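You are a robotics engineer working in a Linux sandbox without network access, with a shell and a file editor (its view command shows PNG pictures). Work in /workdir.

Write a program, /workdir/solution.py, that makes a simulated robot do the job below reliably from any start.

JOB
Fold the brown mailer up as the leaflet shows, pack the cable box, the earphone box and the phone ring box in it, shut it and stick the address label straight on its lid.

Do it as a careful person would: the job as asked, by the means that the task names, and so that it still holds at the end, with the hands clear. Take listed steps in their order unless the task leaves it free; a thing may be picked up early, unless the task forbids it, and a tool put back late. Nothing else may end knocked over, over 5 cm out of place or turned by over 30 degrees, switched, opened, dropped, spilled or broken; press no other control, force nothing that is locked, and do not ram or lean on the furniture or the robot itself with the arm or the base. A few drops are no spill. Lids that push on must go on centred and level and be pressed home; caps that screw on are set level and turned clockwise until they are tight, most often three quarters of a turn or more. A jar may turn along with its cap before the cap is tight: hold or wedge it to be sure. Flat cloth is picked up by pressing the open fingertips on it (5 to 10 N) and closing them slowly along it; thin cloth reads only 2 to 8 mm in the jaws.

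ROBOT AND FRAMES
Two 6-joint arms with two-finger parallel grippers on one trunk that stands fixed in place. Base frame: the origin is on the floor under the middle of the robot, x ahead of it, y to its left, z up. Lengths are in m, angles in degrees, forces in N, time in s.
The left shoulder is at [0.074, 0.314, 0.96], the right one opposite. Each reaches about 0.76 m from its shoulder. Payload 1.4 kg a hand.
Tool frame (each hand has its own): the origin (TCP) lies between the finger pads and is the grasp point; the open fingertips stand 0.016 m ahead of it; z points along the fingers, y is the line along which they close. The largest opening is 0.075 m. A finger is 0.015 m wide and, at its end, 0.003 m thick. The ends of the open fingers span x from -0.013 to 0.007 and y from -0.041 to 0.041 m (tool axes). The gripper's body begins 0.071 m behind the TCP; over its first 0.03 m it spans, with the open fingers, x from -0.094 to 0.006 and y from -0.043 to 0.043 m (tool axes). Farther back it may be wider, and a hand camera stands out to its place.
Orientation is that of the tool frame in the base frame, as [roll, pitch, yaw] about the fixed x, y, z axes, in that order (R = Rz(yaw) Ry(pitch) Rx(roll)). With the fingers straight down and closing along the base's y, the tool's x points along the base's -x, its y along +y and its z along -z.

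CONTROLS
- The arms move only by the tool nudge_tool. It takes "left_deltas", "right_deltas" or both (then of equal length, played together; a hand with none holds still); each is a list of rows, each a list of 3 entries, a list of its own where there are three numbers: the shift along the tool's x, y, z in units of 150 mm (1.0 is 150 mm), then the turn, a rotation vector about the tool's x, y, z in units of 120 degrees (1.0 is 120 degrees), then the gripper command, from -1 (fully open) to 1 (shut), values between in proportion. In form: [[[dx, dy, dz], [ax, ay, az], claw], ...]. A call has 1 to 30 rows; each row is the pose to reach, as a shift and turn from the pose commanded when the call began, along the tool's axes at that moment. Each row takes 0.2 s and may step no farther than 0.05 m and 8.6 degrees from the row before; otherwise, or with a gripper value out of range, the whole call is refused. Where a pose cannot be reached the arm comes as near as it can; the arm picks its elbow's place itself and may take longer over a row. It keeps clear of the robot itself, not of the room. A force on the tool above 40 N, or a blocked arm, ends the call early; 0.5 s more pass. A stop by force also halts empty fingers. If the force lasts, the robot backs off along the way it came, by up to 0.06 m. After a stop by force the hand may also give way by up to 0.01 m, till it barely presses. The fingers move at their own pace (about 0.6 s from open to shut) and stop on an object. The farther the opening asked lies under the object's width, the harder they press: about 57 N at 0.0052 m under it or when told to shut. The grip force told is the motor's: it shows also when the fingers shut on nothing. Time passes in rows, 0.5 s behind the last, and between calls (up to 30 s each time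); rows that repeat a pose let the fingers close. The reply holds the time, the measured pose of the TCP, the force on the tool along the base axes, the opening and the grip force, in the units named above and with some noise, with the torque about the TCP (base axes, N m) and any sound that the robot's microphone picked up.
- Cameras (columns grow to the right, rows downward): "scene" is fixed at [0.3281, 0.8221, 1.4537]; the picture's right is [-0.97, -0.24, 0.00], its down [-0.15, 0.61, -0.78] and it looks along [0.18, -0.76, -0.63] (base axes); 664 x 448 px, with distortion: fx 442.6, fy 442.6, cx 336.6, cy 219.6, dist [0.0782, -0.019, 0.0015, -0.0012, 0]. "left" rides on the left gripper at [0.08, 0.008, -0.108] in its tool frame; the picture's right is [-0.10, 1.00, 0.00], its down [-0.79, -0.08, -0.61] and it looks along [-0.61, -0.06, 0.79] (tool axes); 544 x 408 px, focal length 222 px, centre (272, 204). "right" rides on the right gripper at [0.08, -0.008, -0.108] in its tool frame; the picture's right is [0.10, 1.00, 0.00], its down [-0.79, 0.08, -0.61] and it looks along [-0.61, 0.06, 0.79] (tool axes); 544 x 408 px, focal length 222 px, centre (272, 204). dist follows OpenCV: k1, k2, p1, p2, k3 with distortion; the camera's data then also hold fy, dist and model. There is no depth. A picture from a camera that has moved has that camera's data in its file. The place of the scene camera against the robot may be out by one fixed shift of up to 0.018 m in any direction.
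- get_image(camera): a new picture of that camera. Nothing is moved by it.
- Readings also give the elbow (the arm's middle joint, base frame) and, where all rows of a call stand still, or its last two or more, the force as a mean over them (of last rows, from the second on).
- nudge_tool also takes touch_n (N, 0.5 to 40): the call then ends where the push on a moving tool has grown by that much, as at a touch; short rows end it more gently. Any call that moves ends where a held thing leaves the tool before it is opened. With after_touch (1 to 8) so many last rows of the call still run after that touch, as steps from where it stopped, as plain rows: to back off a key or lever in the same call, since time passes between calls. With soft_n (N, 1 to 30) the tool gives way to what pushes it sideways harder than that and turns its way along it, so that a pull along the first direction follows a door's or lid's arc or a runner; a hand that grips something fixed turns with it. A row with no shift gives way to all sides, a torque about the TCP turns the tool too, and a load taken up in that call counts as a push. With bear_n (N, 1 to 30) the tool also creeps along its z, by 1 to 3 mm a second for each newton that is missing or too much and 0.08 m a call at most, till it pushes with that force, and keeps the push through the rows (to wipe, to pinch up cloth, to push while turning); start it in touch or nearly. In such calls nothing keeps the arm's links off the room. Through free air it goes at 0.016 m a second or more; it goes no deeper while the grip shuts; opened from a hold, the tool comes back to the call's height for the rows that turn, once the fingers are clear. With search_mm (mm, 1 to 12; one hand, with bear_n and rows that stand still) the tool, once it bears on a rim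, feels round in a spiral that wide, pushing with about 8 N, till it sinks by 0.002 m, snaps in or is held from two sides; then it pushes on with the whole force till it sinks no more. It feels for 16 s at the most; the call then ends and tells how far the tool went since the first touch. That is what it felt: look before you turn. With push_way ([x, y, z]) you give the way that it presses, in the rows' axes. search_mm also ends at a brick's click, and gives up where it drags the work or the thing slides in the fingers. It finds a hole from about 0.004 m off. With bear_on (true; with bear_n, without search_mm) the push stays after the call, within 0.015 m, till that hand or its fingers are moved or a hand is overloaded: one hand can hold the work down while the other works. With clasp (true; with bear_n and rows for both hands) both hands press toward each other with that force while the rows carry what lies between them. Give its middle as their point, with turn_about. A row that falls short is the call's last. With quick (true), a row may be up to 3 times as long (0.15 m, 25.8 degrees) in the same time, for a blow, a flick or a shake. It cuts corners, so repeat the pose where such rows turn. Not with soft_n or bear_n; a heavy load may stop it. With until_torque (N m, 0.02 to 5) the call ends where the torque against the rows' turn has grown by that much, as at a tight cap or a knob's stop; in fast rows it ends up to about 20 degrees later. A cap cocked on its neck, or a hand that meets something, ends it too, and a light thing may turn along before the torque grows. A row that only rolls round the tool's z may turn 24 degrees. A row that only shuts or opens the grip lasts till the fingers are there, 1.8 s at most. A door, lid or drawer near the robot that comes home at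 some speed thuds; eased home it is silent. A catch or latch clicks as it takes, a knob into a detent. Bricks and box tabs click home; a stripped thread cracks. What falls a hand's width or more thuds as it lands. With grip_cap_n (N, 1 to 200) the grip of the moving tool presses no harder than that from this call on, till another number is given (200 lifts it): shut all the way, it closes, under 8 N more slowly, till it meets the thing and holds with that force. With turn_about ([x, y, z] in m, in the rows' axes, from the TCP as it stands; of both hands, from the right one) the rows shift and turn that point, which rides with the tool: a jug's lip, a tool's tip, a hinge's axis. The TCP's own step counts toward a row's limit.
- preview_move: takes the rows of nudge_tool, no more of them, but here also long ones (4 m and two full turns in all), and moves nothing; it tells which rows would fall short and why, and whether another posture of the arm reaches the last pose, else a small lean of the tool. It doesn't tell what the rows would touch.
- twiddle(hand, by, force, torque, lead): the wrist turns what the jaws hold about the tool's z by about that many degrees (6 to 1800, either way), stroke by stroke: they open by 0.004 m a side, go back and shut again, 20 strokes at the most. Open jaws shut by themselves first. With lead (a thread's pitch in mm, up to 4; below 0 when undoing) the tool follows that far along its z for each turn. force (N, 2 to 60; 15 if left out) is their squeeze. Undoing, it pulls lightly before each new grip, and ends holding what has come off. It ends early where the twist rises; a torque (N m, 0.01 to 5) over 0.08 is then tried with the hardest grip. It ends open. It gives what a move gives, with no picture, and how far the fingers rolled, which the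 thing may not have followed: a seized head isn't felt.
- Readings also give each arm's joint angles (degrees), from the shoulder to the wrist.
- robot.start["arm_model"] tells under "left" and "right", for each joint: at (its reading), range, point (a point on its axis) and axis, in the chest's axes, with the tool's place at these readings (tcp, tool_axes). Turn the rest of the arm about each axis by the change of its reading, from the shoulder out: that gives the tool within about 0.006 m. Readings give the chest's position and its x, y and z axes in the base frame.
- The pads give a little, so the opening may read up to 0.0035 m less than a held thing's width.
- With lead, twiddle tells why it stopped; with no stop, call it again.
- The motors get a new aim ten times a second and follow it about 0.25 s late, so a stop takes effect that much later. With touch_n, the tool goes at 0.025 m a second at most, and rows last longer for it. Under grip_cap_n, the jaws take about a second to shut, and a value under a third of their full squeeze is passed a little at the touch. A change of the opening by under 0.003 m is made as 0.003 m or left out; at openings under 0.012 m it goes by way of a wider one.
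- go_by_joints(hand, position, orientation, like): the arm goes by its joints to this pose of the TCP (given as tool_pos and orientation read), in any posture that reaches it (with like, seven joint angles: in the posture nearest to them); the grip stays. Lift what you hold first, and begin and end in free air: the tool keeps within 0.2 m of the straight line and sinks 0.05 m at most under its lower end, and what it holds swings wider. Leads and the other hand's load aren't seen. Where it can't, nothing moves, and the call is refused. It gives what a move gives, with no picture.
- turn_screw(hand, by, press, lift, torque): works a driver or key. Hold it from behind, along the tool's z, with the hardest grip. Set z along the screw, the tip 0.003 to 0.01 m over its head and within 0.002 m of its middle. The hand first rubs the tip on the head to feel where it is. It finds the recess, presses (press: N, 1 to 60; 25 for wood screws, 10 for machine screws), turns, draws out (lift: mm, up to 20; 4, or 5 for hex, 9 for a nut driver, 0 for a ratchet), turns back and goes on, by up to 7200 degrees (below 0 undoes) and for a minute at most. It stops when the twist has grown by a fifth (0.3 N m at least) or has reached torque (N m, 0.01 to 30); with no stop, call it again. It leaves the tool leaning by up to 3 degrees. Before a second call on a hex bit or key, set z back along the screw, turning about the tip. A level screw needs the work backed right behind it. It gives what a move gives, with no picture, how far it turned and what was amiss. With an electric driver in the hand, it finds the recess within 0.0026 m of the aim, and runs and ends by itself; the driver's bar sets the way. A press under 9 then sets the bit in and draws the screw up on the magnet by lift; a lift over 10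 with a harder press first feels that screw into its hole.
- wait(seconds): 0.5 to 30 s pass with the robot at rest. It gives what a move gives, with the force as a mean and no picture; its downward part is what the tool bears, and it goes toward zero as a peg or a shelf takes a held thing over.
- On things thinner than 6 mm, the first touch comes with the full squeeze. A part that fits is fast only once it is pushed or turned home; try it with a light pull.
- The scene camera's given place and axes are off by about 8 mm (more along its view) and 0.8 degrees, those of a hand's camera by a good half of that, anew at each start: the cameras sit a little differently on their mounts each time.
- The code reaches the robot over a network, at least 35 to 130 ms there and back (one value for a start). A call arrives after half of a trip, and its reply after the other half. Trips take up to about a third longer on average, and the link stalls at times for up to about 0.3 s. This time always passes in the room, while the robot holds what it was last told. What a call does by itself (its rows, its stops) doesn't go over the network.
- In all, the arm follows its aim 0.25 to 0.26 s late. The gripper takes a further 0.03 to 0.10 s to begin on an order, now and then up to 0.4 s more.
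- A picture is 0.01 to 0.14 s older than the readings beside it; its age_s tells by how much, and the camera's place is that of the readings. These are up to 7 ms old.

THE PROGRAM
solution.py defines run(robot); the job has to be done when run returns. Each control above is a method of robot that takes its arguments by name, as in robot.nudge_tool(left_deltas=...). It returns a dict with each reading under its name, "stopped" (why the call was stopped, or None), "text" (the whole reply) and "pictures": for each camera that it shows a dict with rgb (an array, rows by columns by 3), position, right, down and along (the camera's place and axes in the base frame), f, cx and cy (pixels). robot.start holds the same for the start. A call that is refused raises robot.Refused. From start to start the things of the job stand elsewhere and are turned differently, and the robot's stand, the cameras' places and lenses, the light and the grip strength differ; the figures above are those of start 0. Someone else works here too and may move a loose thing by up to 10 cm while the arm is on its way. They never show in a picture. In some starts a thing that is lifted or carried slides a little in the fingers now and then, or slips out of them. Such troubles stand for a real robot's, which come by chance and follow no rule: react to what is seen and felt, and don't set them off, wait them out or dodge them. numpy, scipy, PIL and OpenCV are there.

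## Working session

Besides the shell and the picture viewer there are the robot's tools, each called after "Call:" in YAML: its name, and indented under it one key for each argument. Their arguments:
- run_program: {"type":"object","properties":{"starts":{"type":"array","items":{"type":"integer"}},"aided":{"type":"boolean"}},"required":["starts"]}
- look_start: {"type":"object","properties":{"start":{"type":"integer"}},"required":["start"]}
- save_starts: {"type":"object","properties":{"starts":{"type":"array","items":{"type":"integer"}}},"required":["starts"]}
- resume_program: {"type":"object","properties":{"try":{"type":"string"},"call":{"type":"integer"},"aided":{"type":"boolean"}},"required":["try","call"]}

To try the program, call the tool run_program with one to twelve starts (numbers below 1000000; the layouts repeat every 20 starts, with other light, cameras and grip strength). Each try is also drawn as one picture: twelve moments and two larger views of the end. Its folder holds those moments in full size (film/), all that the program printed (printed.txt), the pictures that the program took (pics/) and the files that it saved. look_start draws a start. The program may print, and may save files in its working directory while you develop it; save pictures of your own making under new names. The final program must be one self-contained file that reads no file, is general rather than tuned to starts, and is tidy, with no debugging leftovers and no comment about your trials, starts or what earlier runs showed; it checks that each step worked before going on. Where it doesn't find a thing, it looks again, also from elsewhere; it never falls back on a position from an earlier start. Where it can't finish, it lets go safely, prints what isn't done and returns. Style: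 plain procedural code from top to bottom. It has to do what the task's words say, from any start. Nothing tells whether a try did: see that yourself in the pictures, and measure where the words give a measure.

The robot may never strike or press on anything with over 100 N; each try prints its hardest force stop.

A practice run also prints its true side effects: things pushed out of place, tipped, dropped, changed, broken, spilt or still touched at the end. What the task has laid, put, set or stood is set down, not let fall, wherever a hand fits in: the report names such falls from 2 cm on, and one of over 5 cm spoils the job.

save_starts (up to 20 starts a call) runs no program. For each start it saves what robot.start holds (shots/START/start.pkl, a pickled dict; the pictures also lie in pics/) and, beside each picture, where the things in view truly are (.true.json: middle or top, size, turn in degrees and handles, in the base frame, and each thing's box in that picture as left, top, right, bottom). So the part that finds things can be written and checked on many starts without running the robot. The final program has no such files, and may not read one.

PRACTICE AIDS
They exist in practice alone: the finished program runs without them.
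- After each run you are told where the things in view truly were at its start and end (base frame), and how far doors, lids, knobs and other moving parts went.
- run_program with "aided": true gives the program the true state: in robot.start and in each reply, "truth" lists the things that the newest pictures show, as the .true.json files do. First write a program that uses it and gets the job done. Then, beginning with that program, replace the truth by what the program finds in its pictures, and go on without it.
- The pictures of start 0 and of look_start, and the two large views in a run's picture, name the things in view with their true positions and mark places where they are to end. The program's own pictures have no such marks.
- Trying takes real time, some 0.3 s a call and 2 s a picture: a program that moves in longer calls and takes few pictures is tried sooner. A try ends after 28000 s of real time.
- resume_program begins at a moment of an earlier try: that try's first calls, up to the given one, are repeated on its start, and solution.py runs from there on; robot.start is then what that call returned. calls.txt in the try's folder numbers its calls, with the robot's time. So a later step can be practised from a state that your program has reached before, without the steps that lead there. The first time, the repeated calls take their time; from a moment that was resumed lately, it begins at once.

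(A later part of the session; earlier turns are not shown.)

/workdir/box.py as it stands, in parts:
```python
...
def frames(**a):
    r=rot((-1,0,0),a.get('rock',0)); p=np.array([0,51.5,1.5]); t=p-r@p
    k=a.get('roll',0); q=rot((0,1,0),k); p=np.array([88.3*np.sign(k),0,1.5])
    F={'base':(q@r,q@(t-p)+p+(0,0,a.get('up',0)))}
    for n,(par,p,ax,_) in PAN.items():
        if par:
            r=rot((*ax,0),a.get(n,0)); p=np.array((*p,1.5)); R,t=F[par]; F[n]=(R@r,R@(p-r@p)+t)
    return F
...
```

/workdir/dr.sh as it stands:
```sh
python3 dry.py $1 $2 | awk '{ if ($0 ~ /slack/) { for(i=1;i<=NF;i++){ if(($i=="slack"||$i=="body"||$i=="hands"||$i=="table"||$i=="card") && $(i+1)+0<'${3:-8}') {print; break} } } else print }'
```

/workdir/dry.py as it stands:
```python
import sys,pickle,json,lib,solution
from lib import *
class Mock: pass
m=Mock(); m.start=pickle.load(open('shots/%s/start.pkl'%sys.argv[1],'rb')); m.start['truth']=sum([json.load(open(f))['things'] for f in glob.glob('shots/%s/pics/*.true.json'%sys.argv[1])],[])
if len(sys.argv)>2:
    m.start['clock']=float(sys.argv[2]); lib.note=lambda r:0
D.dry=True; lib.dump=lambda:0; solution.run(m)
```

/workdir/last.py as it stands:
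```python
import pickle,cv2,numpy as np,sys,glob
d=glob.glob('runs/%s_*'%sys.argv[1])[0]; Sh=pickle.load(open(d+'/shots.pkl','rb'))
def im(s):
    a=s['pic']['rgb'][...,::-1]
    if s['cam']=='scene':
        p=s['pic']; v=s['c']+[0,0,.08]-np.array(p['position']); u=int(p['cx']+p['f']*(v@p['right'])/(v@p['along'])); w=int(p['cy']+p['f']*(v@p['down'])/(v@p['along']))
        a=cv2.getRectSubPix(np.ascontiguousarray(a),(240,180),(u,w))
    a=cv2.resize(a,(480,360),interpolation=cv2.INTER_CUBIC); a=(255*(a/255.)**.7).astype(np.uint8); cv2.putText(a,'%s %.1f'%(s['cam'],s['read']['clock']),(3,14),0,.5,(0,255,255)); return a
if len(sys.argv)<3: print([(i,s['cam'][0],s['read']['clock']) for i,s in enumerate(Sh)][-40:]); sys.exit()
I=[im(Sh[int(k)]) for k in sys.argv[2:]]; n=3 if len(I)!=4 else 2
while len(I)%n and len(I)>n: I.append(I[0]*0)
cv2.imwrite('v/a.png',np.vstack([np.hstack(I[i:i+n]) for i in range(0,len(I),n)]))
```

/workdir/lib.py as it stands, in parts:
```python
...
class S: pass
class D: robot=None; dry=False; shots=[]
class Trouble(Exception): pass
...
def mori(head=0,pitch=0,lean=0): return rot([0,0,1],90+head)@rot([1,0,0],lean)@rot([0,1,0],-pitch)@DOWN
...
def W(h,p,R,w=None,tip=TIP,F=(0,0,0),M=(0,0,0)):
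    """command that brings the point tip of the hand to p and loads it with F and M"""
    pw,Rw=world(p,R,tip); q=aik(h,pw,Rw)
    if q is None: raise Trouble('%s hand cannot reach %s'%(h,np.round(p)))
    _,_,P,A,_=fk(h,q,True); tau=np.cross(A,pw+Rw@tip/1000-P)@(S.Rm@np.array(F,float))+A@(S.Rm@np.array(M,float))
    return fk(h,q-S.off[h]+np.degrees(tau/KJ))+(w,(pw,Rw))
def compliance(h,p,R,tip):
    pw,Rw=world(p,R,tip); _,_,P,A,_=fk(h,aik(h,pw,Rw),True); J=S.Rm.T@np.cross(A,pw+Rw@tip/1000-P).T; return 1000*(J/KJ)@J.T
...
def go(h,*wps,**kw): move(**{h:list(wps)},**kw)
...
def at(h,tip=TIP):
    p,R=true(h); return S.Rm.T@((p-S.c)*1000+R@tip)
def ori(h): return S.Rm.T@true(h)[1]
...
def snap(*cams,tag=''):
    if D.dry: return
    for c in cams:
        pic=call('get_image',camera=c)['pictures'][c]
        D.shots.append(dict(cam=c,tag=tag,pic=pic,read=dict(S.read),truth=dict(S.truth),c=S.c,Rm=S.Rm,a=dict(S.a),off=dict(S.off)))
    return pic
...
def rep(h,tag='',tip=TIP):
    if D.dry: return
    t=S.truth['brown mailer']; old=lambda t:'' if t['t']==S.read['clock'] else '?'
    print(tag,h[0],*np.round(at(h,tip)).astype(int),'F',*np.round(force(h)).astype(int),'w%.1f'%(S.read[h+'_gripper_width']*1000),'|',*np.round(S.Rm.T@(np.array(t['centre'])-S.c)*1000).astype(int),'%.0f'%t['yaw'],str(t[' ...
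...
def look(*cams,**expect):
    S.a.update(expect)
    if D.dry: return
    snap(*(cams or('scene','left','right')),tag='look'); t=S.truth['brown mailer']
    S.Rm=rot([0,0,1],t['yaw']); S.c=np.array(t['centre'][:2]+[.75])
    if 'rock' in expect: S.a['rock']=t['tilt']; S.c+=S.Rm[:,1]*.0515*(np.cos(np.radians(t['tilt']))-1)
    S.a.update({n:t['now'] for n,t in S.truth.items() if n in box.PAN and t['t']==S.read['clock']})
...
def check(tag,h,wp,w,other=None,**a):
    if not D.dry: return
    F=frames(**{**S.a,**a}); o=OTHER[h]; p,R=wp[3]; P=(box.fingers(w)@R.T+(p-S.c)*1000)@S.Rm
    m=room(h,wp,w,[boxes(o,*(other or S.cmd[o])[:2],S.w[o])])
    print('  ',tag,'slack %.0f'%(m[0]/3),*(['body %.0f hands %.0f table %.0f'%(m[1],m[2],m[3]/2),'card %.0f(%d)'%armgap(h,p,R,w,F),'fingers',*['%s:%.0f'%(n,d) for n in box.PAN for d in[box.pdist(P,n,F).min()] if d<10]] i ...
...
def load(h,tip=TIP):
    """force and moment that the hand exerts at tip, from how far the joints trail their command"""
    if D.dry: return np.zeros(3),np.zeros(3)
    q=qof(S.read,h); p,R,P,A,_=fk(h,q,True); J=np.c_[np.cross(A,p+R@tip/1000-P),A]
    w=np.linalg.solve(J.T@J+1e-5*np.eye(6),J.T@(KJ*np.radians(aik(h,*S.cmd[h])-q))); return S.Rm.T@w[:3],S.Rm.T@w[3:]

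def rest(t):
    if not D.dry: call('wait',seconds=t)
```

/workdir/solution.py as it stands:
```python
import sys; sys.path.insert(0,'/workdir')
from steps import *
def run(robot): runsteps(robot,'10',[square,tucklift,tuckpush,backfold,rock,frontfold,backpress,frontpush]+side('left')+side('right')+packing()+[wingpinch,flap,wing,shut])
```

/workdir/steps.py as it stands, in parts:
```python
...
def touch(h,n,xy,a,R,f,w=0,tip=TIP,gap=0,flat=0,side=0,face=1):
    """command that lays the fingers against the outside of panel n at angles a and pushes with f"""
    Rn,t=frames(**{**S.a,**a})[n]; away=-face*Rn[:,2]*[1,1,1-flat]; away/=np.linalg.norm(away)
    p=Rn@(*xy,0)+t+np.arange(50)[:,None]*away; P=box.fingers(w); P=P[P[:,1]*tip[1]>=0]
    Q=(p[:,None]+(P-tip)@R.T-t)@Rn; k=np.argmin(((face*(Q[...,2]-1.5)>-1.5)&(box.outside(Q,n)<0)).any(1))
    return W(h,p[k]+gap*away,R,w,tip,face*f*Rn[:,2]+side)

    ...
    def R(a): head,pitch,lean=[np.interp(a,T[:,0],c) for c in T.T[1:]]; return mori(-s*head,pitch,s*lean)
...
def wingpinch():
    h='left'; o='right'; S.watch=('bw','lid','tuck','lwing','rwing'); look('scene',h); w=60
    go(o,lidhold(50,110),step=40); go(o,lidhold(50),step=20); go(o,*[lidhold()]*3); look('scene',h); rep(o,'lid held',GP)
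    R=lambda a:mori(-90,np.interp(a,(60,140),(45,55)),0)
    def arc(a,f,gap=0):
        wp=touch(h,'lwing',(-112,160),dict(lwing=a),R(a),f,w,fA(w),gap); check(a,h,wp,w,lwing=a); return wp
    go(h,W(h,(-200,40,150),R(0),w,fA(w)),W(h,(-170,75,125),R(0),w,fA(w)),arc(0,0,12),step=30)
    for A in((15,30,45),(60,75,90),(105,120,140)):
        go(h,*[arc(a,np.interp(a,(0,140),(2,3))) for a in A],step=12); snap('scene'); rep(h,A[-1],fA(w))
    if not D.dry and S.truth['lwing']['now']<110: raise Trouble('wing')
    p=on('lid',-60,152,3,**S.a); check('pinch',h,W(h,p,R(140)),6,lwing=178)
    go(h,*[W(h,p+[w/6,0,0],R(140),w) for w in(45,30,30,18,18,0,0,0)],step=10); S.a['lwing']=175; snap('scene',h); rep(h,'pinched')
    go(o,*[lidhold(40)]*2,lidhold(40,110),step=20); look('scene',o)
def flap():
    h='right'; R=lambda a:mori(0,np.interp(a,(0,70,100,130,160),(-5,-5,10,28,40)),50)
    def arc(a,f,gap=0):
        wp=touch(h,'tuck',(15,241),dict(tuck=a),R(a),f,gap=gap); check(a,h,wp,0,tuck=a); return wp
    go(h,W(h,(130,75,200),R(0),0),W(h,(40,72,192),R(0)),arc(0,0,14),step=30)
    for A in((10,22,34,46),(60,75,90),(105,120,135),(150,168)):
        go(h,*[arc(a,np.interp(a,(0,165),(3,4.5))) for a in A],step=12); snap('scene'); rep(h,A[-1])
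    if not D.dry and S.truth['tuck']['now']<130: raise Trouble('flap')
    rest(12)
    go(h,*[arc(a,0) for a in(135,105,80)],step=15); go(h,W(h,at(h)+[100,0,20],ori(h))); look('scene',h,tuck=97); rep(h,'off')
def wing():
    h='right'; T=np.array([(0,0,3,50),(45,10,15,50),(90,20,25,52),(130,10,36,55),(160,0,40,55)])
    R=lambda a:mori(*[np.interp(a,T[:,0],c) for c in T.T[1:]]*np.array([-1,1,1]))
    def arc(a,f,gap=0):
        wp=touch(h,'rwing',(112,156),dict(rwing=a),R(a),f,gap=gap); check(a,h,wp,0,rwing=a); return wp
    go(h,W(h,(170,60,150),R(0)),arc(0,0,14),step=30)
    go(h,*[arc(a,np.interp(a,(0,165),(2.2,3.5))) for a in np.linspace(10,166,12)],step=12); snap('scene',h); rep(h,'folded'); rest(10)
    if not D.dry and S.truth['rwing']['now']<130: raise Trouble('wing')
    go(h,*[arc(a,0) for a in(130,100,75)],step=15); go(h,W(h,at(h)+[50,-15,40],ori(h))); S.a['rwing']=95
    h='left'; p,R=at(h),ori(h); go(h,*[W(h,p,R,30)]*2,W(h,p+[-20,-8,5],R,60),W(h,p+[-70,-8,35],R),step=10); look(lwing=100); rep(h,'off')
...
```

View /workdir/v/a.png

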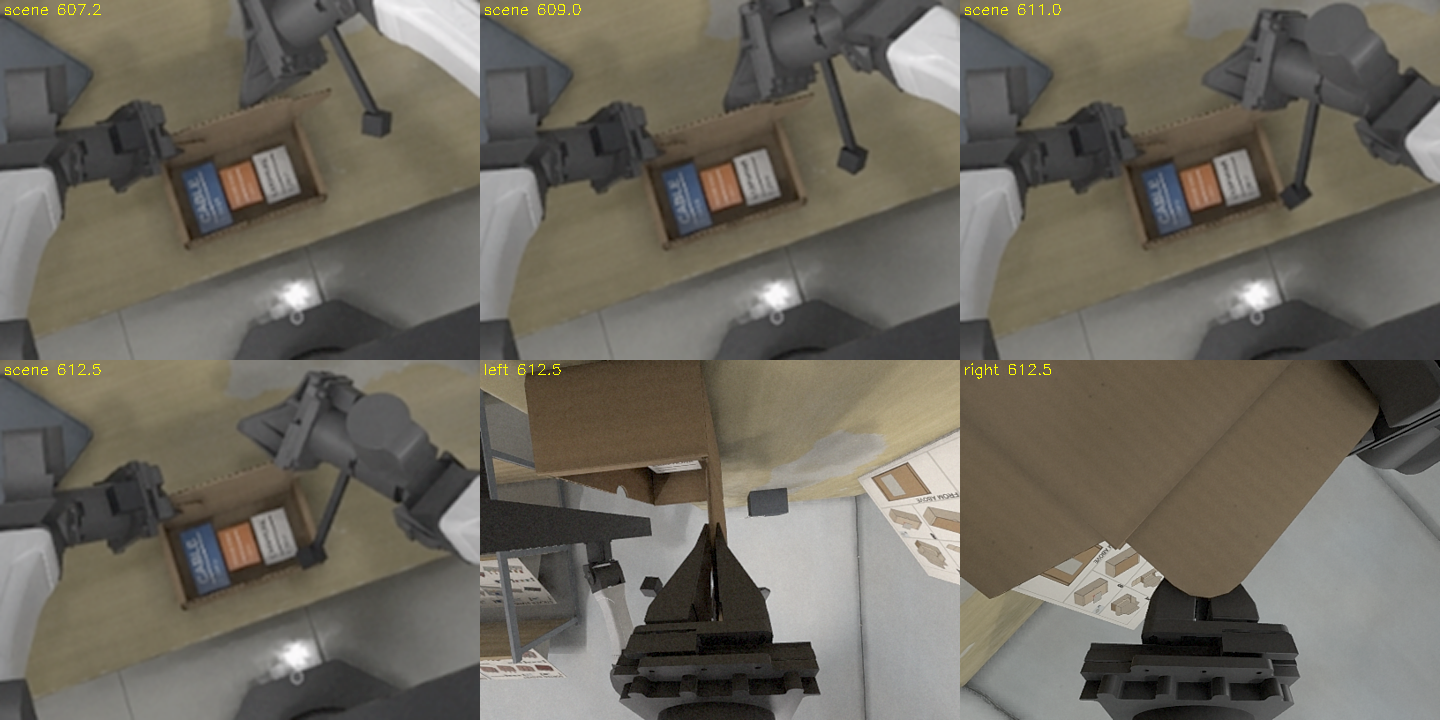

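```bash
cd /workdir && python3 - <<'E'
import re
s=open('steps.py').read()
s=s.replace("R=lambda a:mori(-90,np.interp(a,(60,140),(45,55)),0)","R=lambda a:mori(-90,np.interp(a,(60,140),(48,70)),0)")
s=s.replace("p=on('lid',-60,152,3,**S.a); check('pinch',h,W(h,p,R(140)),6,lwing=178)","p=on('lid',-61,152,3,**S.a); check('pinch',h,W(h,p,R(140)),6,lwing=178,tuck=90); check('pinch',h,W(h,p,R(140)),6,lwing=178,tuck=30)")
open('steps.py','w').write(s)
E
grep "^362 " runs/068_start10/calls.txt; sh dr.sh 10 $(grep "^362 " runs/068_start10/calls.txt | awk '{print $2}' | tr -d 's:') 100 | head -60
```

```text
362 577.8 s wait
resumed /workdir/st/10_577.80.pkl 577.8
== wingpinch
   110 slack 25 body 240 hands 283 table 211 card 105(2) fingers
   0 slack 47 body 238 hands 205 table 133 card -5(2) fingers
   0 slack 47 body 244 hands 205 table 133 card -5(2) fingers lid:-1 tuck:-1 rwing:0
   0 slack 38 body 278 hands 109 table 105 card 34(2) fingers
   15 slack 39 body 243 hands 106 table 105 card 34(2) fingers lwing:1
   30 slack 40 body 234 hands 104 table 106 card 32(2) fingers lwing:1
   45 slack 39 body 228 hands 89 table 106 card 29(2) fingers lwing:1
   60 slack 39 body 223 hands 84 table 106 card 23(2) fingers lwing:0
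   75 slack 35 body 222 hands 78 table 96 card 23(2) fingers lwing:0
   90 slack 32 body 225 hands 73 table 86 card 22(2) fingers lwing:1
   105 slack 28 body 230 hands 73 table 76 card 20(2) fingers lwing:0
   120 slack 25 body 237 hands 73 table 66 card 18(2) fingers lwing:0
   140 slack 21 body 244 hands 72 table 52 card 16(2) fingers lwing:0
   pinch slack 20 body 239 hands 81 table 44 card 30(2) fingers lid:-1 lwing:-1
   pinch slack 20 body 239 hands 81 table 44 card 24(2) fingers lid:-1 lwing:-1
   0 slack 47 body 243 hands 82 table 133 card -5(2) fingers
   110 slack 25 body 245 hands 171 table 211 card 105(2) fingers
== flap
   0 slack 28 body 220 hands 86 table 206 card 18(2) fingers
   10 slack 30 body 190 hands 82 table 208 card 17(2) fingers tuck:0
   22 slack 32 body 183 hands 80 table 208 card 19(2) fingers tuck:0
   34 slack 34 body 177 hands 78 table 207 card 21(2) fingers tuck:0
   46 slack 36 body 171 hands 74 table 204 card 23(2) fingers tuck:1
   60 slack 39 body 166 hands 72 table 198 card 24(2) fingers tuck:1
   75 slack 43 body 158 hands 78 table 193 card 24(2) fingers tuck:1
   90 slack 48 body 151 hands 79 table 187 card 24(2) fingers tuck:1
   105 slack 55 body 148 hands 75 table 174 card 23(2) fingers tuck:0
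   120 slack 55 body 136 hands 69 table 162 card 23(2) fingers tuck:0
   135 slack 49 body 119 hands 68 table 143 card 24(2) fingers tuck:1
   150 slack 45 body 106 hands 65 table 127 card 22(2) fingers tuck:0
   168 slack 44 body 118 hands 67 table 117 card 18(2) fingers lid:5 tuck:0
   135 slack 49 body 123 hands 67 table 143 card 24(2) fingers tuck:1
   105 slack 52 body 149 hands 73 table 174 card 23(2) fingers tuck:0
   80 slack 43 body 158 hands 73 table 193 card 24(2) fingers tuck:0
== wing
   0 slack 39 body 208 hands 155 table 126 card 32(2) fingers
   10.0 slack 40 body 171 hands 153 table 127 card 34(2) fingers rwing:1
   24.18181818181818 slack 43 body 154 hands 151 table 126 card 35(2) fingers rwing:1
   38.36363636363636 slack 47 body 135 hands 147 table 125 card 36(2) fingers rwing:1
   52.54545454545455 slack 44 body 118 hands 142 table 124 card 37(2) fingers rwing:1
   66.72727272727272 slack 38 body 103 hands 133 table 122 card 39(2) fingers rwing:0
   80.9090909090909 slack 33 body 91 hands 123 table 120 card 41(2) fingers rwing:1
   95.0909090909091 slack 30 body 82 hands 110 table 115 card 40(2) fingers rwing:1
   109.27272727272727 slack 30 body 75 hands 100 table 108 card 36(2) fingers rwing:1
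   123.45454545454545 slack 30 body 78 hands 90 table 102 card 29(2) fingers rwing:1
   137.63636363636363 slack 32 body 88 hands 85 table 97 card 21(2) fingers rwing:1
   151.8181818181818 slack 35 body 102 hands 83 table 94 card 13(2) fingers rwing:0
   166.0 slack 37 body 115 hands 84 table 92 card 6(2) fingers lid:7 tuck:8 rwing:0
   130 slack 30 body 75 hands 98 table 99 card 26(2) fingers rwing:0
   100 slack 30 body 76 hands 118 table 113 card 39(2) fingers rwing:1
   75 slack 35 body 96 hands 134 table 121 card 40(2) fingers rwing:1
== shut
   ('B', -75, 60) slack 23 body 72 hands 142 table 35 card 31(2) fingers
   ('B', -57, 42) slack 27 body 78 hands 134 table 17 card 15(2) fingers fw:-1
   ('A', 0) slack 34 body 278 hands 130 table 123 card 13(2) fingers
   ('A', np.float64(8.0)) slack 34 body 250 hands 105 table 123 card 12(2) fingers lid:1 tuck:3
   ('A', np.float64(18.5)) slack 35 body 235 hands 91 table 121 card 14(2) fingers lid:1 tuck:7
   ('A', np.float64(29.0)) slack 35 body 220 hands 76 table 116 card 15(2) fingers lid:0 tuck:10
```

Call:
resume_program:
  try: "068_start10"
  call: 362
  aided: true

```text
start 10: the program ran to its end; ended at 613 s after 34 calls; force stops 0; side effects: ob box lid is still touched; ob box left dust is still touched; ob box flap is still touched; picture: runs/070_start10/film.png
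truly, at the start (base frame, m): brown mailer middle [0.42, -0.037, 0.751], turned -96.0 degrees; cable box middle [0.519, 0.364, 0.762], turned 41.0 degrees; brown mailer inside top [0.424, -0.037, 0.753], turned -96.0 degrees; earphone box middle [0.568, 0.303, 0.762], turned 33.0 degrees; phone ring box middle [0.616, 0.242, 0.762], turned 44.0 degrees; address label middle [0.511, -0.415, 0.825], turned -90.0 degrees; brown mailer right front ear middle [0.33, -0.135, 0.751], turned to -0.0 degrees (shut 90.0, open 0.0); brown mailer front wall middle [0.34, -0.028, 0.751], turned to 0.0 degrees (shut 90.0, open 0.0); brown mailer right outer wall middle [0.407, -0.153, 0.751], turned to -0.0 degrees (shut 90.0, open 0.0); brown mailer right wall top middle [0.404, -0.185, 0.751], turned to -0.0 degrees (shut 90.0, open 0.0); brown mailer right inner wall middle [0.4, -0.217, 0.751], turned to -0.0 degrees (shut 90.0, open 0.0); brown mailer left front ear middle [0.353, 0.079, 0.751], turned to -0.0 degrees (shut 90.0, open 0.0); brown mailer right back ear middle [0.487, -0.152, 0.751], turned to 0.0 degrees (shut 90.0, open 0.0); brown mailer back wall middle [0.5, -0.045, 0.751], turned to -0.0 degrees (shut 90.0, open 0.0); brown mailer left outer wall middle [0.433, 0.08, 0.751], turned to -0.0 degrees (shut 90.0, open 0.0); brown mailer left wall top middle [0.436, 0.112, 0.751], turned to -0.0 degrees (shut 90.0, open 0.0)
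truly, at the end (base frame, m): brown mailer middle [0.386, 0.032, 0.752], turned -90.0 degrees; cable box middle [0.385, 0.079, 0.761], turned 0.0 degrees; brown mailer inside top [0.39, 0.032, 0.753], turned -90.0 degrees; earphone box middle [0.385, -0.011, 0.762], turned 0.0 degrees; phone ring box middle [0.386, 0.035, 0.761], turned 0.0 degrees; address label middle [0.511, -0.415, 0.825], turned -90.0 degrees; brown mailer left lid wing middle [0.434, 0.088, 0.86], turned to 172.0 degrees (shut 90.0, open 0.0); brown mailer tuck flap middle [0.43, 0.032, 0.934], turned to 8.9 degrees (shut 90.0, open 0.0); brown mailer lid middle [0.436, 0.032, 0.859], turned to 1.2 degrees (shut 90.0, open 0.0); brown mailer left wall top middle [0.387, 0.117, 0.809], turned to 94.0 degrees (shut 90.0, open 0.0); brown mailer left inner wall middle [0.387, 0.113, 0.781], turned to 85.3 degrees (shut 90.0, open 0.0); brown mailer left outer wall middle [0.387, 0.121, 0.781], turned to 89.5 degrees (shut 90.0, open 0.0); brown mailer right lid wing middle [0.436, -0.066, 0.86], turned to -1.4 degrees (shut 90.0, open 0.0); brown mailer back wall middle [0.438, 0.032, 0.781], turned to 90.2 degrees (shut 90.0, open 0.0); brown mailer front wall middle [0.335, 0.032, 0.78], turned to 89.9 degrees (shut 90.0, open 0.0); brown mailer right wall top middle [0.386, -0.053, 0.81], turned to 82.3 degrees (shut 90.0, open 0.0)
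truly, parts that move: brown mailer right front ear turns from 90 (shut) to 0 (open) degrees: -0 at the start, -0 to 89.5 on the way, 89.4 at the end; brown mailer front wall turns from 90 (shut) to 0 (open) degrees: 0 at the start, 0 to 89.9 on the way, 89.9 at the end; brown mailer right outer wall turns from 90 (shut) to 0 (open) degrees: -0 at the start, -0 to 89.6 on the way, 89.6 at the end; brown mailer right wall top turns from 90 (shut) to 0 (open) degrees: -0 at the start, -0 to 82.3 on the way, 82.3 at the end; brown mailer right inner wall turns from 90 (shut) to 0 (open) degrees: -0 at the start, -0 to 96.9 on the way, 96.9 at the end; brown mailer left front ear turns from 90 (shut) to 0 (open) degrees: -0 at the start, -0 to 89.4 on the way, 89.4 at the end; brown mailer right back ear turns from 90 (shut) to 0 (open) degrees: 0 at the start, 0 to 89.5 on the way, 89.5 at the end; brown mailer back wall turns from 90 (shut) to 0 (open) degrees: -0 at the start, -0 to 90.4 on the way, 90.2 at the end
resumed /workdir/st/10_577.80.pkl 577.8
== before wingpinch call 363
lid held r 49 53 150 F 1 0 1 w2.2 | 0 0 1 -90 0 | bw=89
45 l -104 31 108 F -2 5 0 w59.4 | 0 -2 1 -88 0 | bw=90 lwing=40
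90 l -79 17 108 F -2 0 0 w59.6 | 0 -2 2 -89 0 | bw=90 lwing=93
140 l -51 36 113 F -1 -2 0 w59.9 | 0 -1 2 -89 0 | bw=90 lwing=155
pinched l -57 49 102 F 1 0 0 w5.3 | -2 0 2 -89 0 | bw=90 lwing=172
== before flap call 384
46 r 17 43 184 F -1 7 1 w0.0 | -2 -5 2 -90 0 | bw=90 lid=2 lwing=172 tuck=10
90 r 23 46 163 F 0 5 3 w0.0 | -2 -7 2 -91 0 | bw=90 lwing=172 tuck=10
135 r 31 73 169 F 3 4 5 w0.0 | -2 -7 1 -91 0 | bw=90 lwing=172 tuck=13
168 r 35 91 176 F 5 2 5 w0.0 | -5 -5 2 -90 0 | bw=90 lwing=172 tuck=9
TROUBLE flap
```

```bash
cd /workdir && ls runs/070_start10/film; python3 last.py 070
```

```text
00_500s.png
01_526s.png
02_579s.png
03_585s.png
04_592s.png
05_595s.png
06_598s.png
07_608s.png
08_609s.png
09_611s.png
10_613s.png
11_613s.png
[(0, 's', 578.9), (1, 'l', 578.9), (2, 's', 585.4), (3, 'l', 585.4), (4, 's', 592.0), (5, 's', 593.3), (6, 's', 594.9), (7, 's', 597.6), (8, 'l', 597.6), (9, 's', 600.1), (10, 'r', 600.1), (11, 's', 607.5), (12, 's', 609.3), (13, 's', 611.3), (14, 's', 612.9), (15, 's', 612.9), (16, 'l', 612.9), (17, 'r', 612.9)]
```

View /workdir/runs/070_start10/film.png

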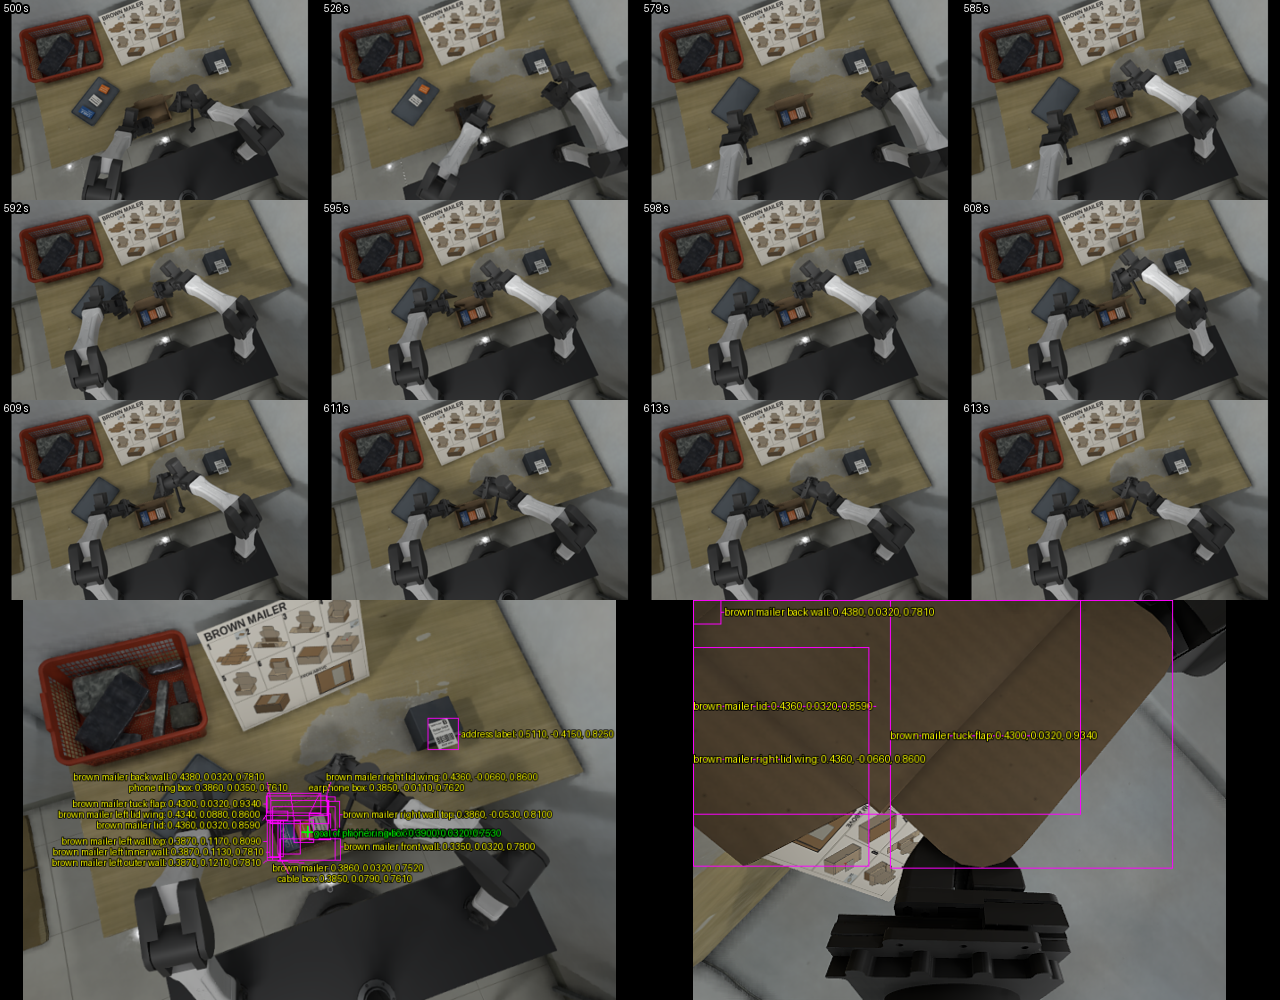

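```bash
cd /workdir && cat >> steps.py <<'E'
def flaptest():
    h='right'; R=mori(0,-20,55)
    def arc(a,f,gap=0):
        wp=touch(h,'tuck',(25,250),dict(tuck=a),R,f,gap=gap); check(a,h,wp,0,tuck=a); return wp
    go(h,W(h,(130,75,215),R,0),W(h,(45,72,205),R),arc(0,0,14),step=30); rep(h,'start'); print(load(h))
    for a,f in((0,1),(5,2),(10,4),(15,6),(20,8),(30,10)):
        go(h,arc(a,f),step=8); rest(1); snap('scene','left'); rep(h,(a,f)); print(load(h),load('left'))
E
sed -i 's/\[wingpinch,flap,wing,shut\]/[wingpinch,flaptest]/' solution.py; sh dr.sh 10 $(grep "^384 " runs/070_start10/calls.txt | awk '{print $2}') 100 | head -20
```

```text
resumed /workdir/st/10_601.40.pkl 601.4
== flaptest
TROUBLE right hand cannot reach [130  75 215]
```

Call:
resume_program:
  try: "070_start10"
  call: 384
  aided: true

```text
start 10: the program ran to its end; ended at 603 s after 4 calls; force stops 0; side effects: ob box lid is still touched; ob box left dust is still touched; picture: runs/071_start10/film.png
truly, at the start (base frame, m): brown mailer middle [0.42, -0.037, 0.751], turned -96.0 degrees; cable box middle [0.519, 0.364, 0.762], turned 41.0 degrees; brown mailer inside top [0.424, -0.037, 0.753], turned -96.0 degrees; earphone box middle [0.568, 0.303, 0.762], turned 33.0 degrees; phone ring box middle [0.616, 0.242, 0.762], turned 44.0 degrees; address label middle [0.511, -0.415, 0.825], turned -90.0 degrees; brown mailer right front ear middle [0.33, -0.135, 0.751], turned to -0.0 degrees (shut 90.0, open 0.0); brown mailer front wall middle [0.34, -0.028, 0.751], turned to 0.0 degrees (shut 90.0, open 0.0); brown mailer right outer wall middle [0.407, -0.153, 0.751], turned to -0.0 degrees (shut 90.0, open 0.0); brown mailer right wall top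 middle [0.404, -0.185, 0.751], turned to -0.0 degrees (shut 90.0, open 0.0); brown mailer right inner wall middle [0.4, -0.217, 0.751], turned to -0.0 degrees (shut 90.0, open 0.0); brown mailer left front ear middle [0.353, 0.079, 0.751], turned to -0.0 degrees (shut 90.0, open 0.0); brown mailer right back ear middle [0.487, -0.152, 0.751], turned to 0.0 degrees (shut 90.0, open 0.0); brown mailer back wall middle [0.5, -0.045, 0.751], turned to -0.0 degrees (shut 90.0, open 0.0); brown mailer left outer wall middle [0.433, 0.08, 0.751], turned to -0.0 degrees (shut 90.0, open 0.0); brown mailer left wall top middle [0.436, 0.112, 0.751], turned to -0.0 degrees (shut 90.0, open 0.0)
truly, at the end (base frame, m): brown mailer middle [0.391, 0.027, 0.752], turned -88.0 degrees; cable box middle [0.389, 0.074, 0.761], turned 3.0 degrees; brown mailer inside top [0.395, 0.027, 0.753], turned -88.0 degrees; earphone box middle [0.392, -0.016, 0.762], turned 2.0 degrees; phone ring box middle [0.392, 0.03, 0.761], turned 2.0 degrees; address label middle [0.511, -0.415, 0.825], turned -90.0 degrees; brown mailer left lid wing middle [0.437, 0.085, 0.86], turned to 172.0 degrees (shut 90.0, open 0.0); brown mailer lid middle [0.442, 0.029, 0.859], turned to 0.8 degrees (shut 90.0, open 0.0); brown mailer left wall top middle [0.388, 0.112, 0.809], turned to 94.0 degrees (shut 90.0, open 0.0); brown mailer left inner wall middle [0.388, 0.109, 0.781], turned to 85.3 degrees (shut 90.0, open 0.0); brown mailer left outer wall middle [0.388, 0.116, 0.781], turned to 89.5 degrees (shut 90.0, open 0.0); brown mailer tuck flap middle [0.442, 0.029, 0.935], turned to -0.2 degrees (shut 90.0, open 0.0); brown mailer back wall middle [0.443, 0.029, 0.781], turned to 89.8 degrees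 (shut 90.0, open 0.0); brown mailer right lid wing middle [0.446, -0.069, 0.86], turned to -1.4 degrees (shut 90.0, open 0.0); brown mailer front wall middle [0.34, 0.026, 0.78], turned to 89.9 degrees (shut 90.0, open 0.0); brown mailer right wall top middle [0.394, -0.058, 0.81], turned to 82.3 degrees (shut 90.0, open 0.0)
truly, parts that move: brown mailer right front ear turns from 90 (shut) to 0 (open) degrees: -0 at the start, -0 to -0 on the way, -0 at the end; brown mailer front wall turns from 90 (shut) to 0 (open) degrees: 0 at the start, 0 to 89.9 on the way, 89.9 at the end; brown mailer right outer wall turns from 90 (shut) to 0 (open) degrees: -0 at the start, -0 to 89.6 on the way, 89.6 at the end; brown mailer right wall top turns from 90 (shut) to 0 (open) degrees: -0 at the start, -0 to 82.3 on the way, 82.3 at the end; brown mailer right inner wall turns from 90 (shut) to 0 (open) degrees: -0 at the start, -0 to 96.9 on the way, 96.9 at the end; brown mailer left front ear turns from 90 (shut) to 0 (open) degrees: -0 at the start, -0 to -0 on the way, -0 at the end; brown mailer right back ear turns from 90 (shut) to 0 (open) degrees: 0 at the start, 0 to 89.5 on the way, 89.5 at the end; brown mailer back wall turns from 90 (shut) to 0 (open) degrees: -0 at the start, -0 to 89.8 on the way, 89.8 at the end
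resumed /workdir/st/10_601.40.pkl 601.4
== before flaptest call 385
TROUBLE right hand cannot reach [130  75 215]
```

```bash
cd /workdir && sed -i "s/h='right'; R=mori(0,-20,55)/h='right'; R=mori(0,-8,55)/; s/go(h,W(h,(130,75,215),R,0),W(h,(45,72,205),R),arc(0,0,14),step=30); rep(h,'start')/go(h,W(h,(130,75,200),R,0),W(h,(45,72,200),R),arc(0,0,14),step=30); rep(h,'start')/" steps.py; sh dr.sh 10 601.4 100 | head -20
```

```text
resumed /workdir/st/10_601.40.pkl 601.4
== flaptest
   0 slack 17 body 233 hands 98 table 205 card 31(2) fingers
(array([0., 0., 0.]), array([0., 0., 0.]))
   0 slack 21 body 214 hands 95 table 205 card 29(2) fingers tuck:1
(array([0., 0., 0.]), array([0., 0., 0.])) (array([0., 0., 0.]), array([0., 0., 0.]))
   5 slack 21 body 207 hands 94 table 206 card 29(2) fingers tuck:0
(array([0., 0., 0.]), array([0., 0., 0.])) (array([0., 0., 0.]), array([0., 0., 0.]))
   10 slack 21 body 197 hands 92 table 206 card 30(2) fingers tuck:0
(array([0., 0., 0.]), array([0., 0., 0.])) (array([0., 0., 0.]), array([0., 0., 0.]))
   15 slack 20 body 189 hands 90 table 206 card 30(2) fingers tuck:0
(array([0., 0., 0.]), array([0., 0., 0.])) (array([0., 0., 0.]), array([0., 0., 0.]))
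   20 slack 20 body 191 hands 87 table 206 card 31(2) fingers tuck:0
(array([0., 0., 0.]), array([0., 0., 0.])) (array([0., 0., 0.]), array([0., 0., 0.]))
   30 slack 21 body 185 hands 80 table 204 card 32(2) fingers tuck:0
(array([0., 0., 0.]), array([0., 0., 0.])) (array([0., 0., 0.]), array([0., 0., 0.]))
== end
```

Call:
resume_program:
  try: "070_start10"
  call: 384
  aided: true

```text
start 10: the program ran to its end; ended at 626 s after 31 calls; force stops 0; side effects: ob box lid is still touched; ob box flap is still touched; ob box left dust is still touched; picture: runs/072_start10/film.png
truly, at the start (base frame, m): brown mailer middle [0.42, -0.037, 0.751], turned -96.0 degrees; cable box middle [0.519, 0.364, 0.762], turned 41.0 degrees; brown mailer inside top [0.424, -0.037, 0.753], turned -96.0 degrees; earphone box middle [0.568, 0.303, 0.762], turned 33.0 degrees; phone ring box middle [0.616, 0.242, 0.762], turned 44.0 degrees; address label middle [0.511, -0.415, 0.825], turned -90.0 degrees; brown mailer right front ear middle [0.33, -0.135, 0.751], turned to -0.0 degrees (shut 90.0, open 0.0); brown mailer front wall middle [0.34, -0.028, 0.751], turned to 0.0 degrees (shut 90.0, open 0.0); brown mailer right outer wall middle [0.407, -0.153, 0.751], turned to -0.0 degrees (shut 90.0, open 0.0); brown mailer right wall top middle [0.404, -0.185, 0.751], turned to -0.0 degrees (shut 90.0, open 0.0); brown mailer right inner wall middle [0.4, -0.217, 0.751], turned to -0.0 degrees (shut 90.0, open 0.0); brown mailer left front ear middle [0.353, 0.079, 0.751], turned to -0.0 degrees (shut 90.0, open 0.0); brown mailer right back ear middle [0.487, -0.152, 0.751], turned to 0.0 degrees (shut 90.0, open 0.0); brown mailer back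 wall middle [0.5, -0.045, 0.751], turned to -0.0 degrees (shut 90.0, open 0.0); brown mailer left outer wall middle [0.433, 0.08, 0.751], turned to -0.0 degrees (shut 90.0, open 0.0); brown mailer left wall top middle [0.436, 0.112, 0.751], turned to -0.0 degrees (shut 90.0, open 0.0)
truly, at the end (base frame, m): brown mailer middle [0.388, 0.029, 0.751], turned -90.0 degrees; cable box middle [0.387, 0.076, 0.761], turned 0.0 degrees; brown mailer inside top [0.392, 0.029, 0.753], turned -90.0 degrees; earphone box middle [0.386, -0.014, 0.761], turned 0.0 degrees; phone ring box middle [0.388, 0.031, 0.761], turned 0.0 degrees; address label middle [0.511, -0.415, 0.825], turned -90.0 degrees; brown mailer left lid wing middle [0.434, 0.085, 0.86], turned to 172.0 degrees (shut 90.0, open 0.0); brown mailer tuck flap middle [0.417, 0.029, 0.928], turned to 39.9 degrees (shut 90.0, open 0.0); brown mailer lid middle [0.436, 0.029, 0.859], turned to 2.2 degrees (shut 90.0, open 0.0); brown mailer left wall top middle [0.388, 0.114, 0.809], turned to 93.9 degrees (shut 90.0, open 0.0); brown mailer left inner wall middle [0.388, 0.11, 0.781], turned to 85.3 degrees (shut 90.0, open 0.0); brown mailer left outer wall middle [0.388, 0.117, 0.781], turned to 89.5 degrees (shut 90.0, open 0.0); brown mailer back wall middle [0.439, 0.029, 0.781], turned to 90.5 degrees (shut 90.0, open 0.0); brown mailer right lid wing middle [0.436, -0.07, 0.86], turned to -1.4 degrees (shut 90.0, open 0.0); brown mailer left front ear middle [0.359, 0.114, 0.779], turned to 89.4 degrees (shut 90.0, open 0.0); brown mailer front wall middle [0.336, 0.029, 0.78], turned to 89.9 degrees (shut 90.0, open 0.0)
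truly, parts that move: brown mailer right front ear turns from 90 (shut) to 0 (open) degrees: -0 at the start, -0 to -0 on the way, -0 at the end; brown mailer front wall turns from 90 (shut) to 0 (open) degrees: 0 at the start, 0 to 89.9 on the way, 89.9 at the end; brown mailer right outer wall turns from 90 (shut) to 0 (open) degrees: -0 at the start, -0 to -0 on the way, -0 at the end; brown mailer right wall top turns from 90 (shut) to 0 (open) degrees: -0 at the start, -0 to -0 on the way, -0 at the end; brown mailer right inner wall turns from 90 (shut) to 0 (open) degrees: -0 at the start, -0 to -0 on the way, -0 at the end; brown mailer left front ear turns from 90 (shut) to 0 (open) degrees: -0 at the start, -0 to 89.4 on the way, 89.4 at the end; brown mailer right back ear turns from 90 (shut) to 0 (open) degrees: 0 at the start, 0 to 0 on the way, 0 at the end; brown mailer back wall turns from 90 (shut) to 0 (open) degrees: -0 at the start, -0 to 90.5 on the way, 90.5 at the end
resumed /workdir/st/10_601.40.pkl 601.4
== before flaptest call 385
  !! ['right'] {'slack': -2, 'body': 99, 'hands': 98}
start r 23 73 210 F 0 -2 -1 w0.0 | -1 1 2 -88 0 | bw=90 lwing=172
(array([-4.03 , 74.695, 20.754]), array([-11.067,  -7.029,  19.89 ]))
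(0, 1) r 23 56 205 F -1 1 1 w0.0 | -1 1 1 -88 0 | bw=90 lwing=172
(array([-2.018, 43.171, 11.493]), array([-6.523, -4.029, 11.706])) (array([-3.631,  2.772,  0.715]), array([-0.473,  0.174, -1.361]))
(5, 2) r 23 53 206 F 0 3 0 w0.0 | -1 1 2 -88 0 | bw=90 lwing=172 tuck=4
(array([-1.006, 22.551,  5.576]), array([-3.625, -2.137,  6.447])) (array([-4.118,  4.327,  0.921]), array([-0.745,  0.337, -1.926]))
(10, 4) r 24 47 205 F 1 3 0 w0.0 | -1 1 1 -88 0 | bw=90 lid=2 lwing=172 tuck=9
(array([-0.84 , 10.975,  2.134]), array([-2.132, -1.106,  3.634])) (array([-3.648,  4.288,  0.835]), array([-0.732,  0.29 , -1.732]))
(15, 6) r 24 41 203 F 1 4 1 w0.0 | -1 0 1 -89 0 | bw=90 lid=2 lwing=172 tuck=13
(array([-0.87 ,  9.321,  1.667]), array([-2.049, -1.104,  3.557])) (array([-2.077,  2.62 ,  0.634]), array([-0.446,  0.112, -0.729]))
(20, 8) r 24 31 201 F 1 3 1 w0.0 | -2 -3 1 -90 0 | bw=90 lid=2 lwing=172 tuck=18
(array([-1.562, 21.474,  4.098]), array([-3.933, -2.119,  6.937])) (array([ 1.346,  1.016, -0.235]), array([-0.071, -0.244,  0.995]))
(30, 10) r 23 16 192 F 0 5 2 w0.0 | -2 -3 1 -90 0 | bw=90 lid=2 lwing=172 tuck=40
(array([-0.129,  9.707, -0.031]), array([-2.144, -0.96 ,  3.704])) (array([ 1.184,  1.135, -0.207]), array([-0.093, -0.237,  0.928]))
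== before end call 412
```

```bash
cd /workdir && python3 - <<'E'
s=open('steps.py').read()
a=s.index("def flaptest"); s=s[:a]
a=s.index("def flap():"); b=s.index("def wing():")
s=s[:a]+'''def swing(h,n,arc,angles,f,fmax,tip=TIP):
    """fold panel n through the angles; the push follows how far the finger trails"""
    for a in angles:
        wp=arc(a,f); go(h,wp,step=12); way=frames(**{**S.a,n:a})[n][0][:,2]
        p=S.Rm.T@((wp[3][0]-S.c)*1000+wp[3][1]@tip); lag=(p-at(h,tip))@way
        f=np.clip(f+.8*lag/(way@compliance(h,p,ori(h),tip)@way),0,fmax); snap('scene'); rep(h,'%d lag %.0f f %.1f'%(a,lag,f),tip)
def flap():
    h='right'; R=lambda a:mori(0,np.interp(a,(0,70,100,130,160),(-5,-5,10,28,40)),50)
    def arc(a,f,gap=0):
        wp=touch(h,'tuck',(15,246),dict(tuck=a),R(a),f,gap=gap); check(a,h,wp,0,tuck=a); return wp
    go(h,W(h,(130,75,200),R(0),0),W(h,(40,72,192),R(0)),arc(0,0,14),step=30)
    swing(h,'tuck',arc,(10,20,32,45,60,75,90,105,120,135,150,162,170),6,16)
    if not D.dry and S.truth['tuck']['now']<130: raise Trouble('flap')
    rest(12)
    go(h,*[arc(a,0) for a in(135,105,80)],step=15); go(h,W(h,at(h)+[100,0,20],ori(h))); look('scene',h,tuck=97); rep(h,'off')
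'''+s[b:]
s=s.replace("""    go(h,*[arc(a,np.interp(a,(0,165),(2.2,3.5))) for a in np.linspace(10,166,12)],step=12); snap('scene',h); rep(h,'folded'); rest(10)""","""    swing(h,'rwing',arc,(15,35,55,75,95,115,135,152,166),3,10); rest(10)""")
open('steps.py','w').write(s)
E
sed -i 's/\[wingpinch,flaptest\]/[wingpinch,flap,wing,shut]/' solution.py; sh dr.sh 10 601.4 8 | head -40
```

```text
resumed /workdir/st/10_601.40.pkl 601.4
== flap
== wing
   166 slack 40 body 120 hands 81 table 92 card 5(2) fingers lid:6 tuck:7 rwing:0
== shut
== end
```

Call:
resume_program:
  try: "070_start10"
  call: 384
  aided: true

```text
start 10: the program ran to its end; ended at 622 s after 31 calls; force stops 0; side effects: ob box lid is still touched; ob box left dust is still touched; ob box flap is still touched; picture: runs/073_start10/film.png
truly, at the start (base frame, m): brown mailer middle [0.42, -0.037, 0.751], turned -96.0 degrees; cable box middle [0.519, 0.364, 0.762], turned 41.0 degrees; brown mailer inside top [0.424, -0.037, 0.753], turned -96.0 degrees; earphone box middle [0.568, 0.303, 0.762], turned 33.0 degrees; phone ring box middle [0.616, 0.242, 0.762], turned 44.0 degrees; address label middle [0.511, -0.415, 0.825], turned -90.0 degrees; brown mailer right front ear middle [0.33, -0.135, 0.751], turned to -0.0 degrees (shut 90.0, open 0.0); brown mailer front wall middle [0.34, -0.028, 0.751], turned to 0.0 degrees (shut 90.0, open 0.0); brown mailer right outer wall middle [0.407, -0.153, 0.751], turned to -0.0 degrees (shut 90.0, open 0.0); brown mailer right wall top middle [0.404, -0.185, 0.751], turned to -0.0 degrees (shut 90.0, open 0.0); brown mailer right inner wall middle [0.4, -0.217, 0.751], turned to -0.0 degrees (shut 90.0, open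 0.0); brown mailer left front ear middle [0.353, 0.079, 0.751], turned to -0.0 degrees (shut 90.0, open 0.0); brown mailer right back ear middle [0.487, -0.152, 0.751], turned to 0.0 degrees (shut 90.0, open 0.0); brown mailer back wall middle [0.5, -0.045, 0.751], turned to -0.0 degrees (shut 90.0, open 0.0); brown mailer left outer wall middle [0.433, 0.08, 0.751], turned to -0.0 degrees (shut 90.0, open 0.0); brown mailer left wall top middle [0.436, 0.112, 0.751], turned to -0.0 degrees (shut 90.0, open 0.0)
truly, at the end (base frame, m): brown mailer middle [0.386, 0.035, 0.752], turned -91.0 degrees; cable box middle [0.385, 0.081, 0.761], turned 0.0 degrees; brown mailer inside top [0.39, 0.035, 0.753], turned -91.0 degrees; earphone box middle [0.384, -0.009, 0.762], turned 0.0 degrees; phone ring box middle [0.386, 0.037, 0.761], turned 0.0 degrees; address label middle [0.511, -0.415, 0.825], turned -90.0 degrees; brown mailer left lid wing middle [0.434, 0.09, 0.86], turned to 172.0 degrees (shut 90.0, open 0.0); brown mailer tuck flap middle [0.427, 0.034, 0.933], turned to 17.8 degrees (shut 90.0, open 0.0); brown mailer lid middle [0.436, 0.034, 0.859], turned to 1.0 degrees (shut 90.0, open 0.0); brown mailer left wall top middle [0.387, 0.12, 0.809], turned to 93.9 degrees (shut 90.0, open 0.0); brown mailer left inner wall middle [0.387, 0.116, 0.781], turned to 85.3 degrees (shut 90.0, open 0.0); brown mailer right lid wing middle [0.435, -0.064, 0.86], turned to -1.4 degrees (shut 90.0, open 0.0); brown mailer left outer wall middle [0.387, 0.123, 0.781], turned to 89.5 degrees (shut 90.0, open 0.0); brown mailer back wall middle [0.437, 0.034, 0.781], turned to 90.3 degrees (shut 90.0, open 0.0); brown mailer front wall middle [0.334, 0.035, 0.78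], turned to 89.9 degrees (shut 90.0, open 0.0); brown mailer right wall top middle [0.385, -0.051, 0.81], turned to 82.3 degrees (shut 90.0, open 0.0)
truly, parts that move: brown mailer right front ear turns from 90 (shut) to 0 (open) degrees: -0 at the start, -0 to -0 on the way, -0 at the end; brown mailer front wall turns from 90 (shut) to 0 (open) degrees: 0 at the start, 0 to 89.9 on the way, 89.9 at the end; brown mailer right outer wall turns from 90 (shut) to 0 (open) degrees: -0 at the start, -0 to -0 on the way, -0 at the end; brown mailer right wall top turns from 90 (shut) to 0 (open) degrees: -0 at the start, -0 to 82.3 on the way, 82.3 at the end; brown mailer right inner wall turns from 90 (shut) to 0 (open) degrees: -0 at the start, -0 to -0 on the way, -0 at the end; brown mailer left front ear turns from 90 (shut) to 0 (open) degrees: -0 at the start, -0 to 89.4 on the way, 89.4 at the end; brown mailer right back ear turns from 90 (shut) to 0 (open) degrees: 0 at the start, 0 to 0 on the way, 0 at the end; brown mailer back wall turns from 90 (shut) to 0 (open) degrees: -0 at the start, -0 to 90.5 on the way, 90.3 at the end
resumed /workdir/st/10_601.40.pkl 601.4
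== before flap call 385
10 lag -10 f 4.3 r 14 41 202 F 0 7 1 w0.0 | -1 -1 1 -89 0 | bw=90 lid=2 lwing=172 tuck=12
20 lag -2 f 4.0 r 14 42 202 F 0 5 2 w0.0 | -1 -1 1 -89 0 | bw=90 lid=2 lwing=172 tuck=12
32 lag 4 f 4.7 r 15 41 199 F 0 6 1 w0.0 | -1 -1 1 -89 0 | bw=90 lid=2 lwing=172 tuck=13
45 lag 7 f 5.7 r 17 39 192 F 0 6 2 w0.0 | -1 -1 2 -90 0 | bw=90 lid=2 lwing=172 tuck=15
60 lag -2 f 5.4 r 22 41 171 F 0 10 0 w0.0 | 0 -9 2 -91 0 | bw=90 lwing=172 tuck=7
75 lag -6 f 4.5 r 25 42 161 F 0 7 2 w0.0 | 0 -10 1 -91 0 | bw=90 lwing=172 tuck=3
90 lag -2 f 4.2 r 26 44 162 F -1 5 2 w0.0 | 0 -10 2 -92 0 | bw=90 lwing=172 tuck=10
105 lag 1 f 4.3 r 27 51 163 F 2 4 4 w0.0 | 0 -10 1 -92 0 | bw=90 lwing=172 tuck=13
120 lag -4 f 3.6 r 29 60 163 F 3 4 5 w0.0 | -1 -10 1 -92 0 | bw=90 lwing=172 tuck=15
135 lag -11 f 1.1 r 32 70 167 F 5 4 6 w0.0 | -2 -9 1 -92 0 | bw=90 lwing=172 tuck=15
150 lag -18 f 0.0 r 31 77 170 F 7 3 6 w0.0 | -5 -7 2 -91 0 | bw=90 lwing=172 tuck=17
162 lag -26 f 0.0 r 30 81 174 F 7 4 5 w0.0 | -7 -6 2 -91 0 | bw=90 lwing=172 tuck=18
170 lag -32 f 0.0 r 29 83 173 F 6 2 6 w0.0 | -8 -5 2 -91 0 | bw=90 lwing=172 tuck=18
TROUBLE flap
```

```bash
cd /workdir && cat >> steps.py <<'E'
def flaptest():
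    h='left'; S.watch=('bw','lid','tuck','lwing','rwing'); look('scene',h); R=mori(-90,70,0); p=on('lid',-61,152,1.5,**S.a)
    go(h,W(h,(-200,40,150),R,50),W(h,p-90*R[:,2],R),step=30); go(h,W(h,p,R),step=15); go(h,*[W(h,p,R,0)]*3); look('scene',h); rep(h,'held')
    h='right'; R=mori(0,-5,55)
    def arc(a,f,gap=0):
        wp=touch(h,'tuck',(25,250),dict(tuck=a),R,f,gap=gap); check(a,h,wp,0,tuck=a); return wp
    go(h,W(h,(150,20,170),mori(0,10,40),0),W(h,(150,80,190),R,0),W(h,(45,72,200),R),arc(0,0,14),step=30); rep(h,'start')
    for a,f in((0,1),(5,2),(10,3),(15,4),(20,5),(30,6),(40,7),(50,8)):
        go(h,arc(a,f),step=8); snap('scene'); rep(h,(a,f))
E
sed -i 's/\[wingpinch,flap,wing,shut\]/[flaptest]/' solution.py; sh dr.sh 10 577.8 8 | head -40
```

```text
resumed /workdir/st/10_577.80.pkl 577.8
== flaptest
== end
```

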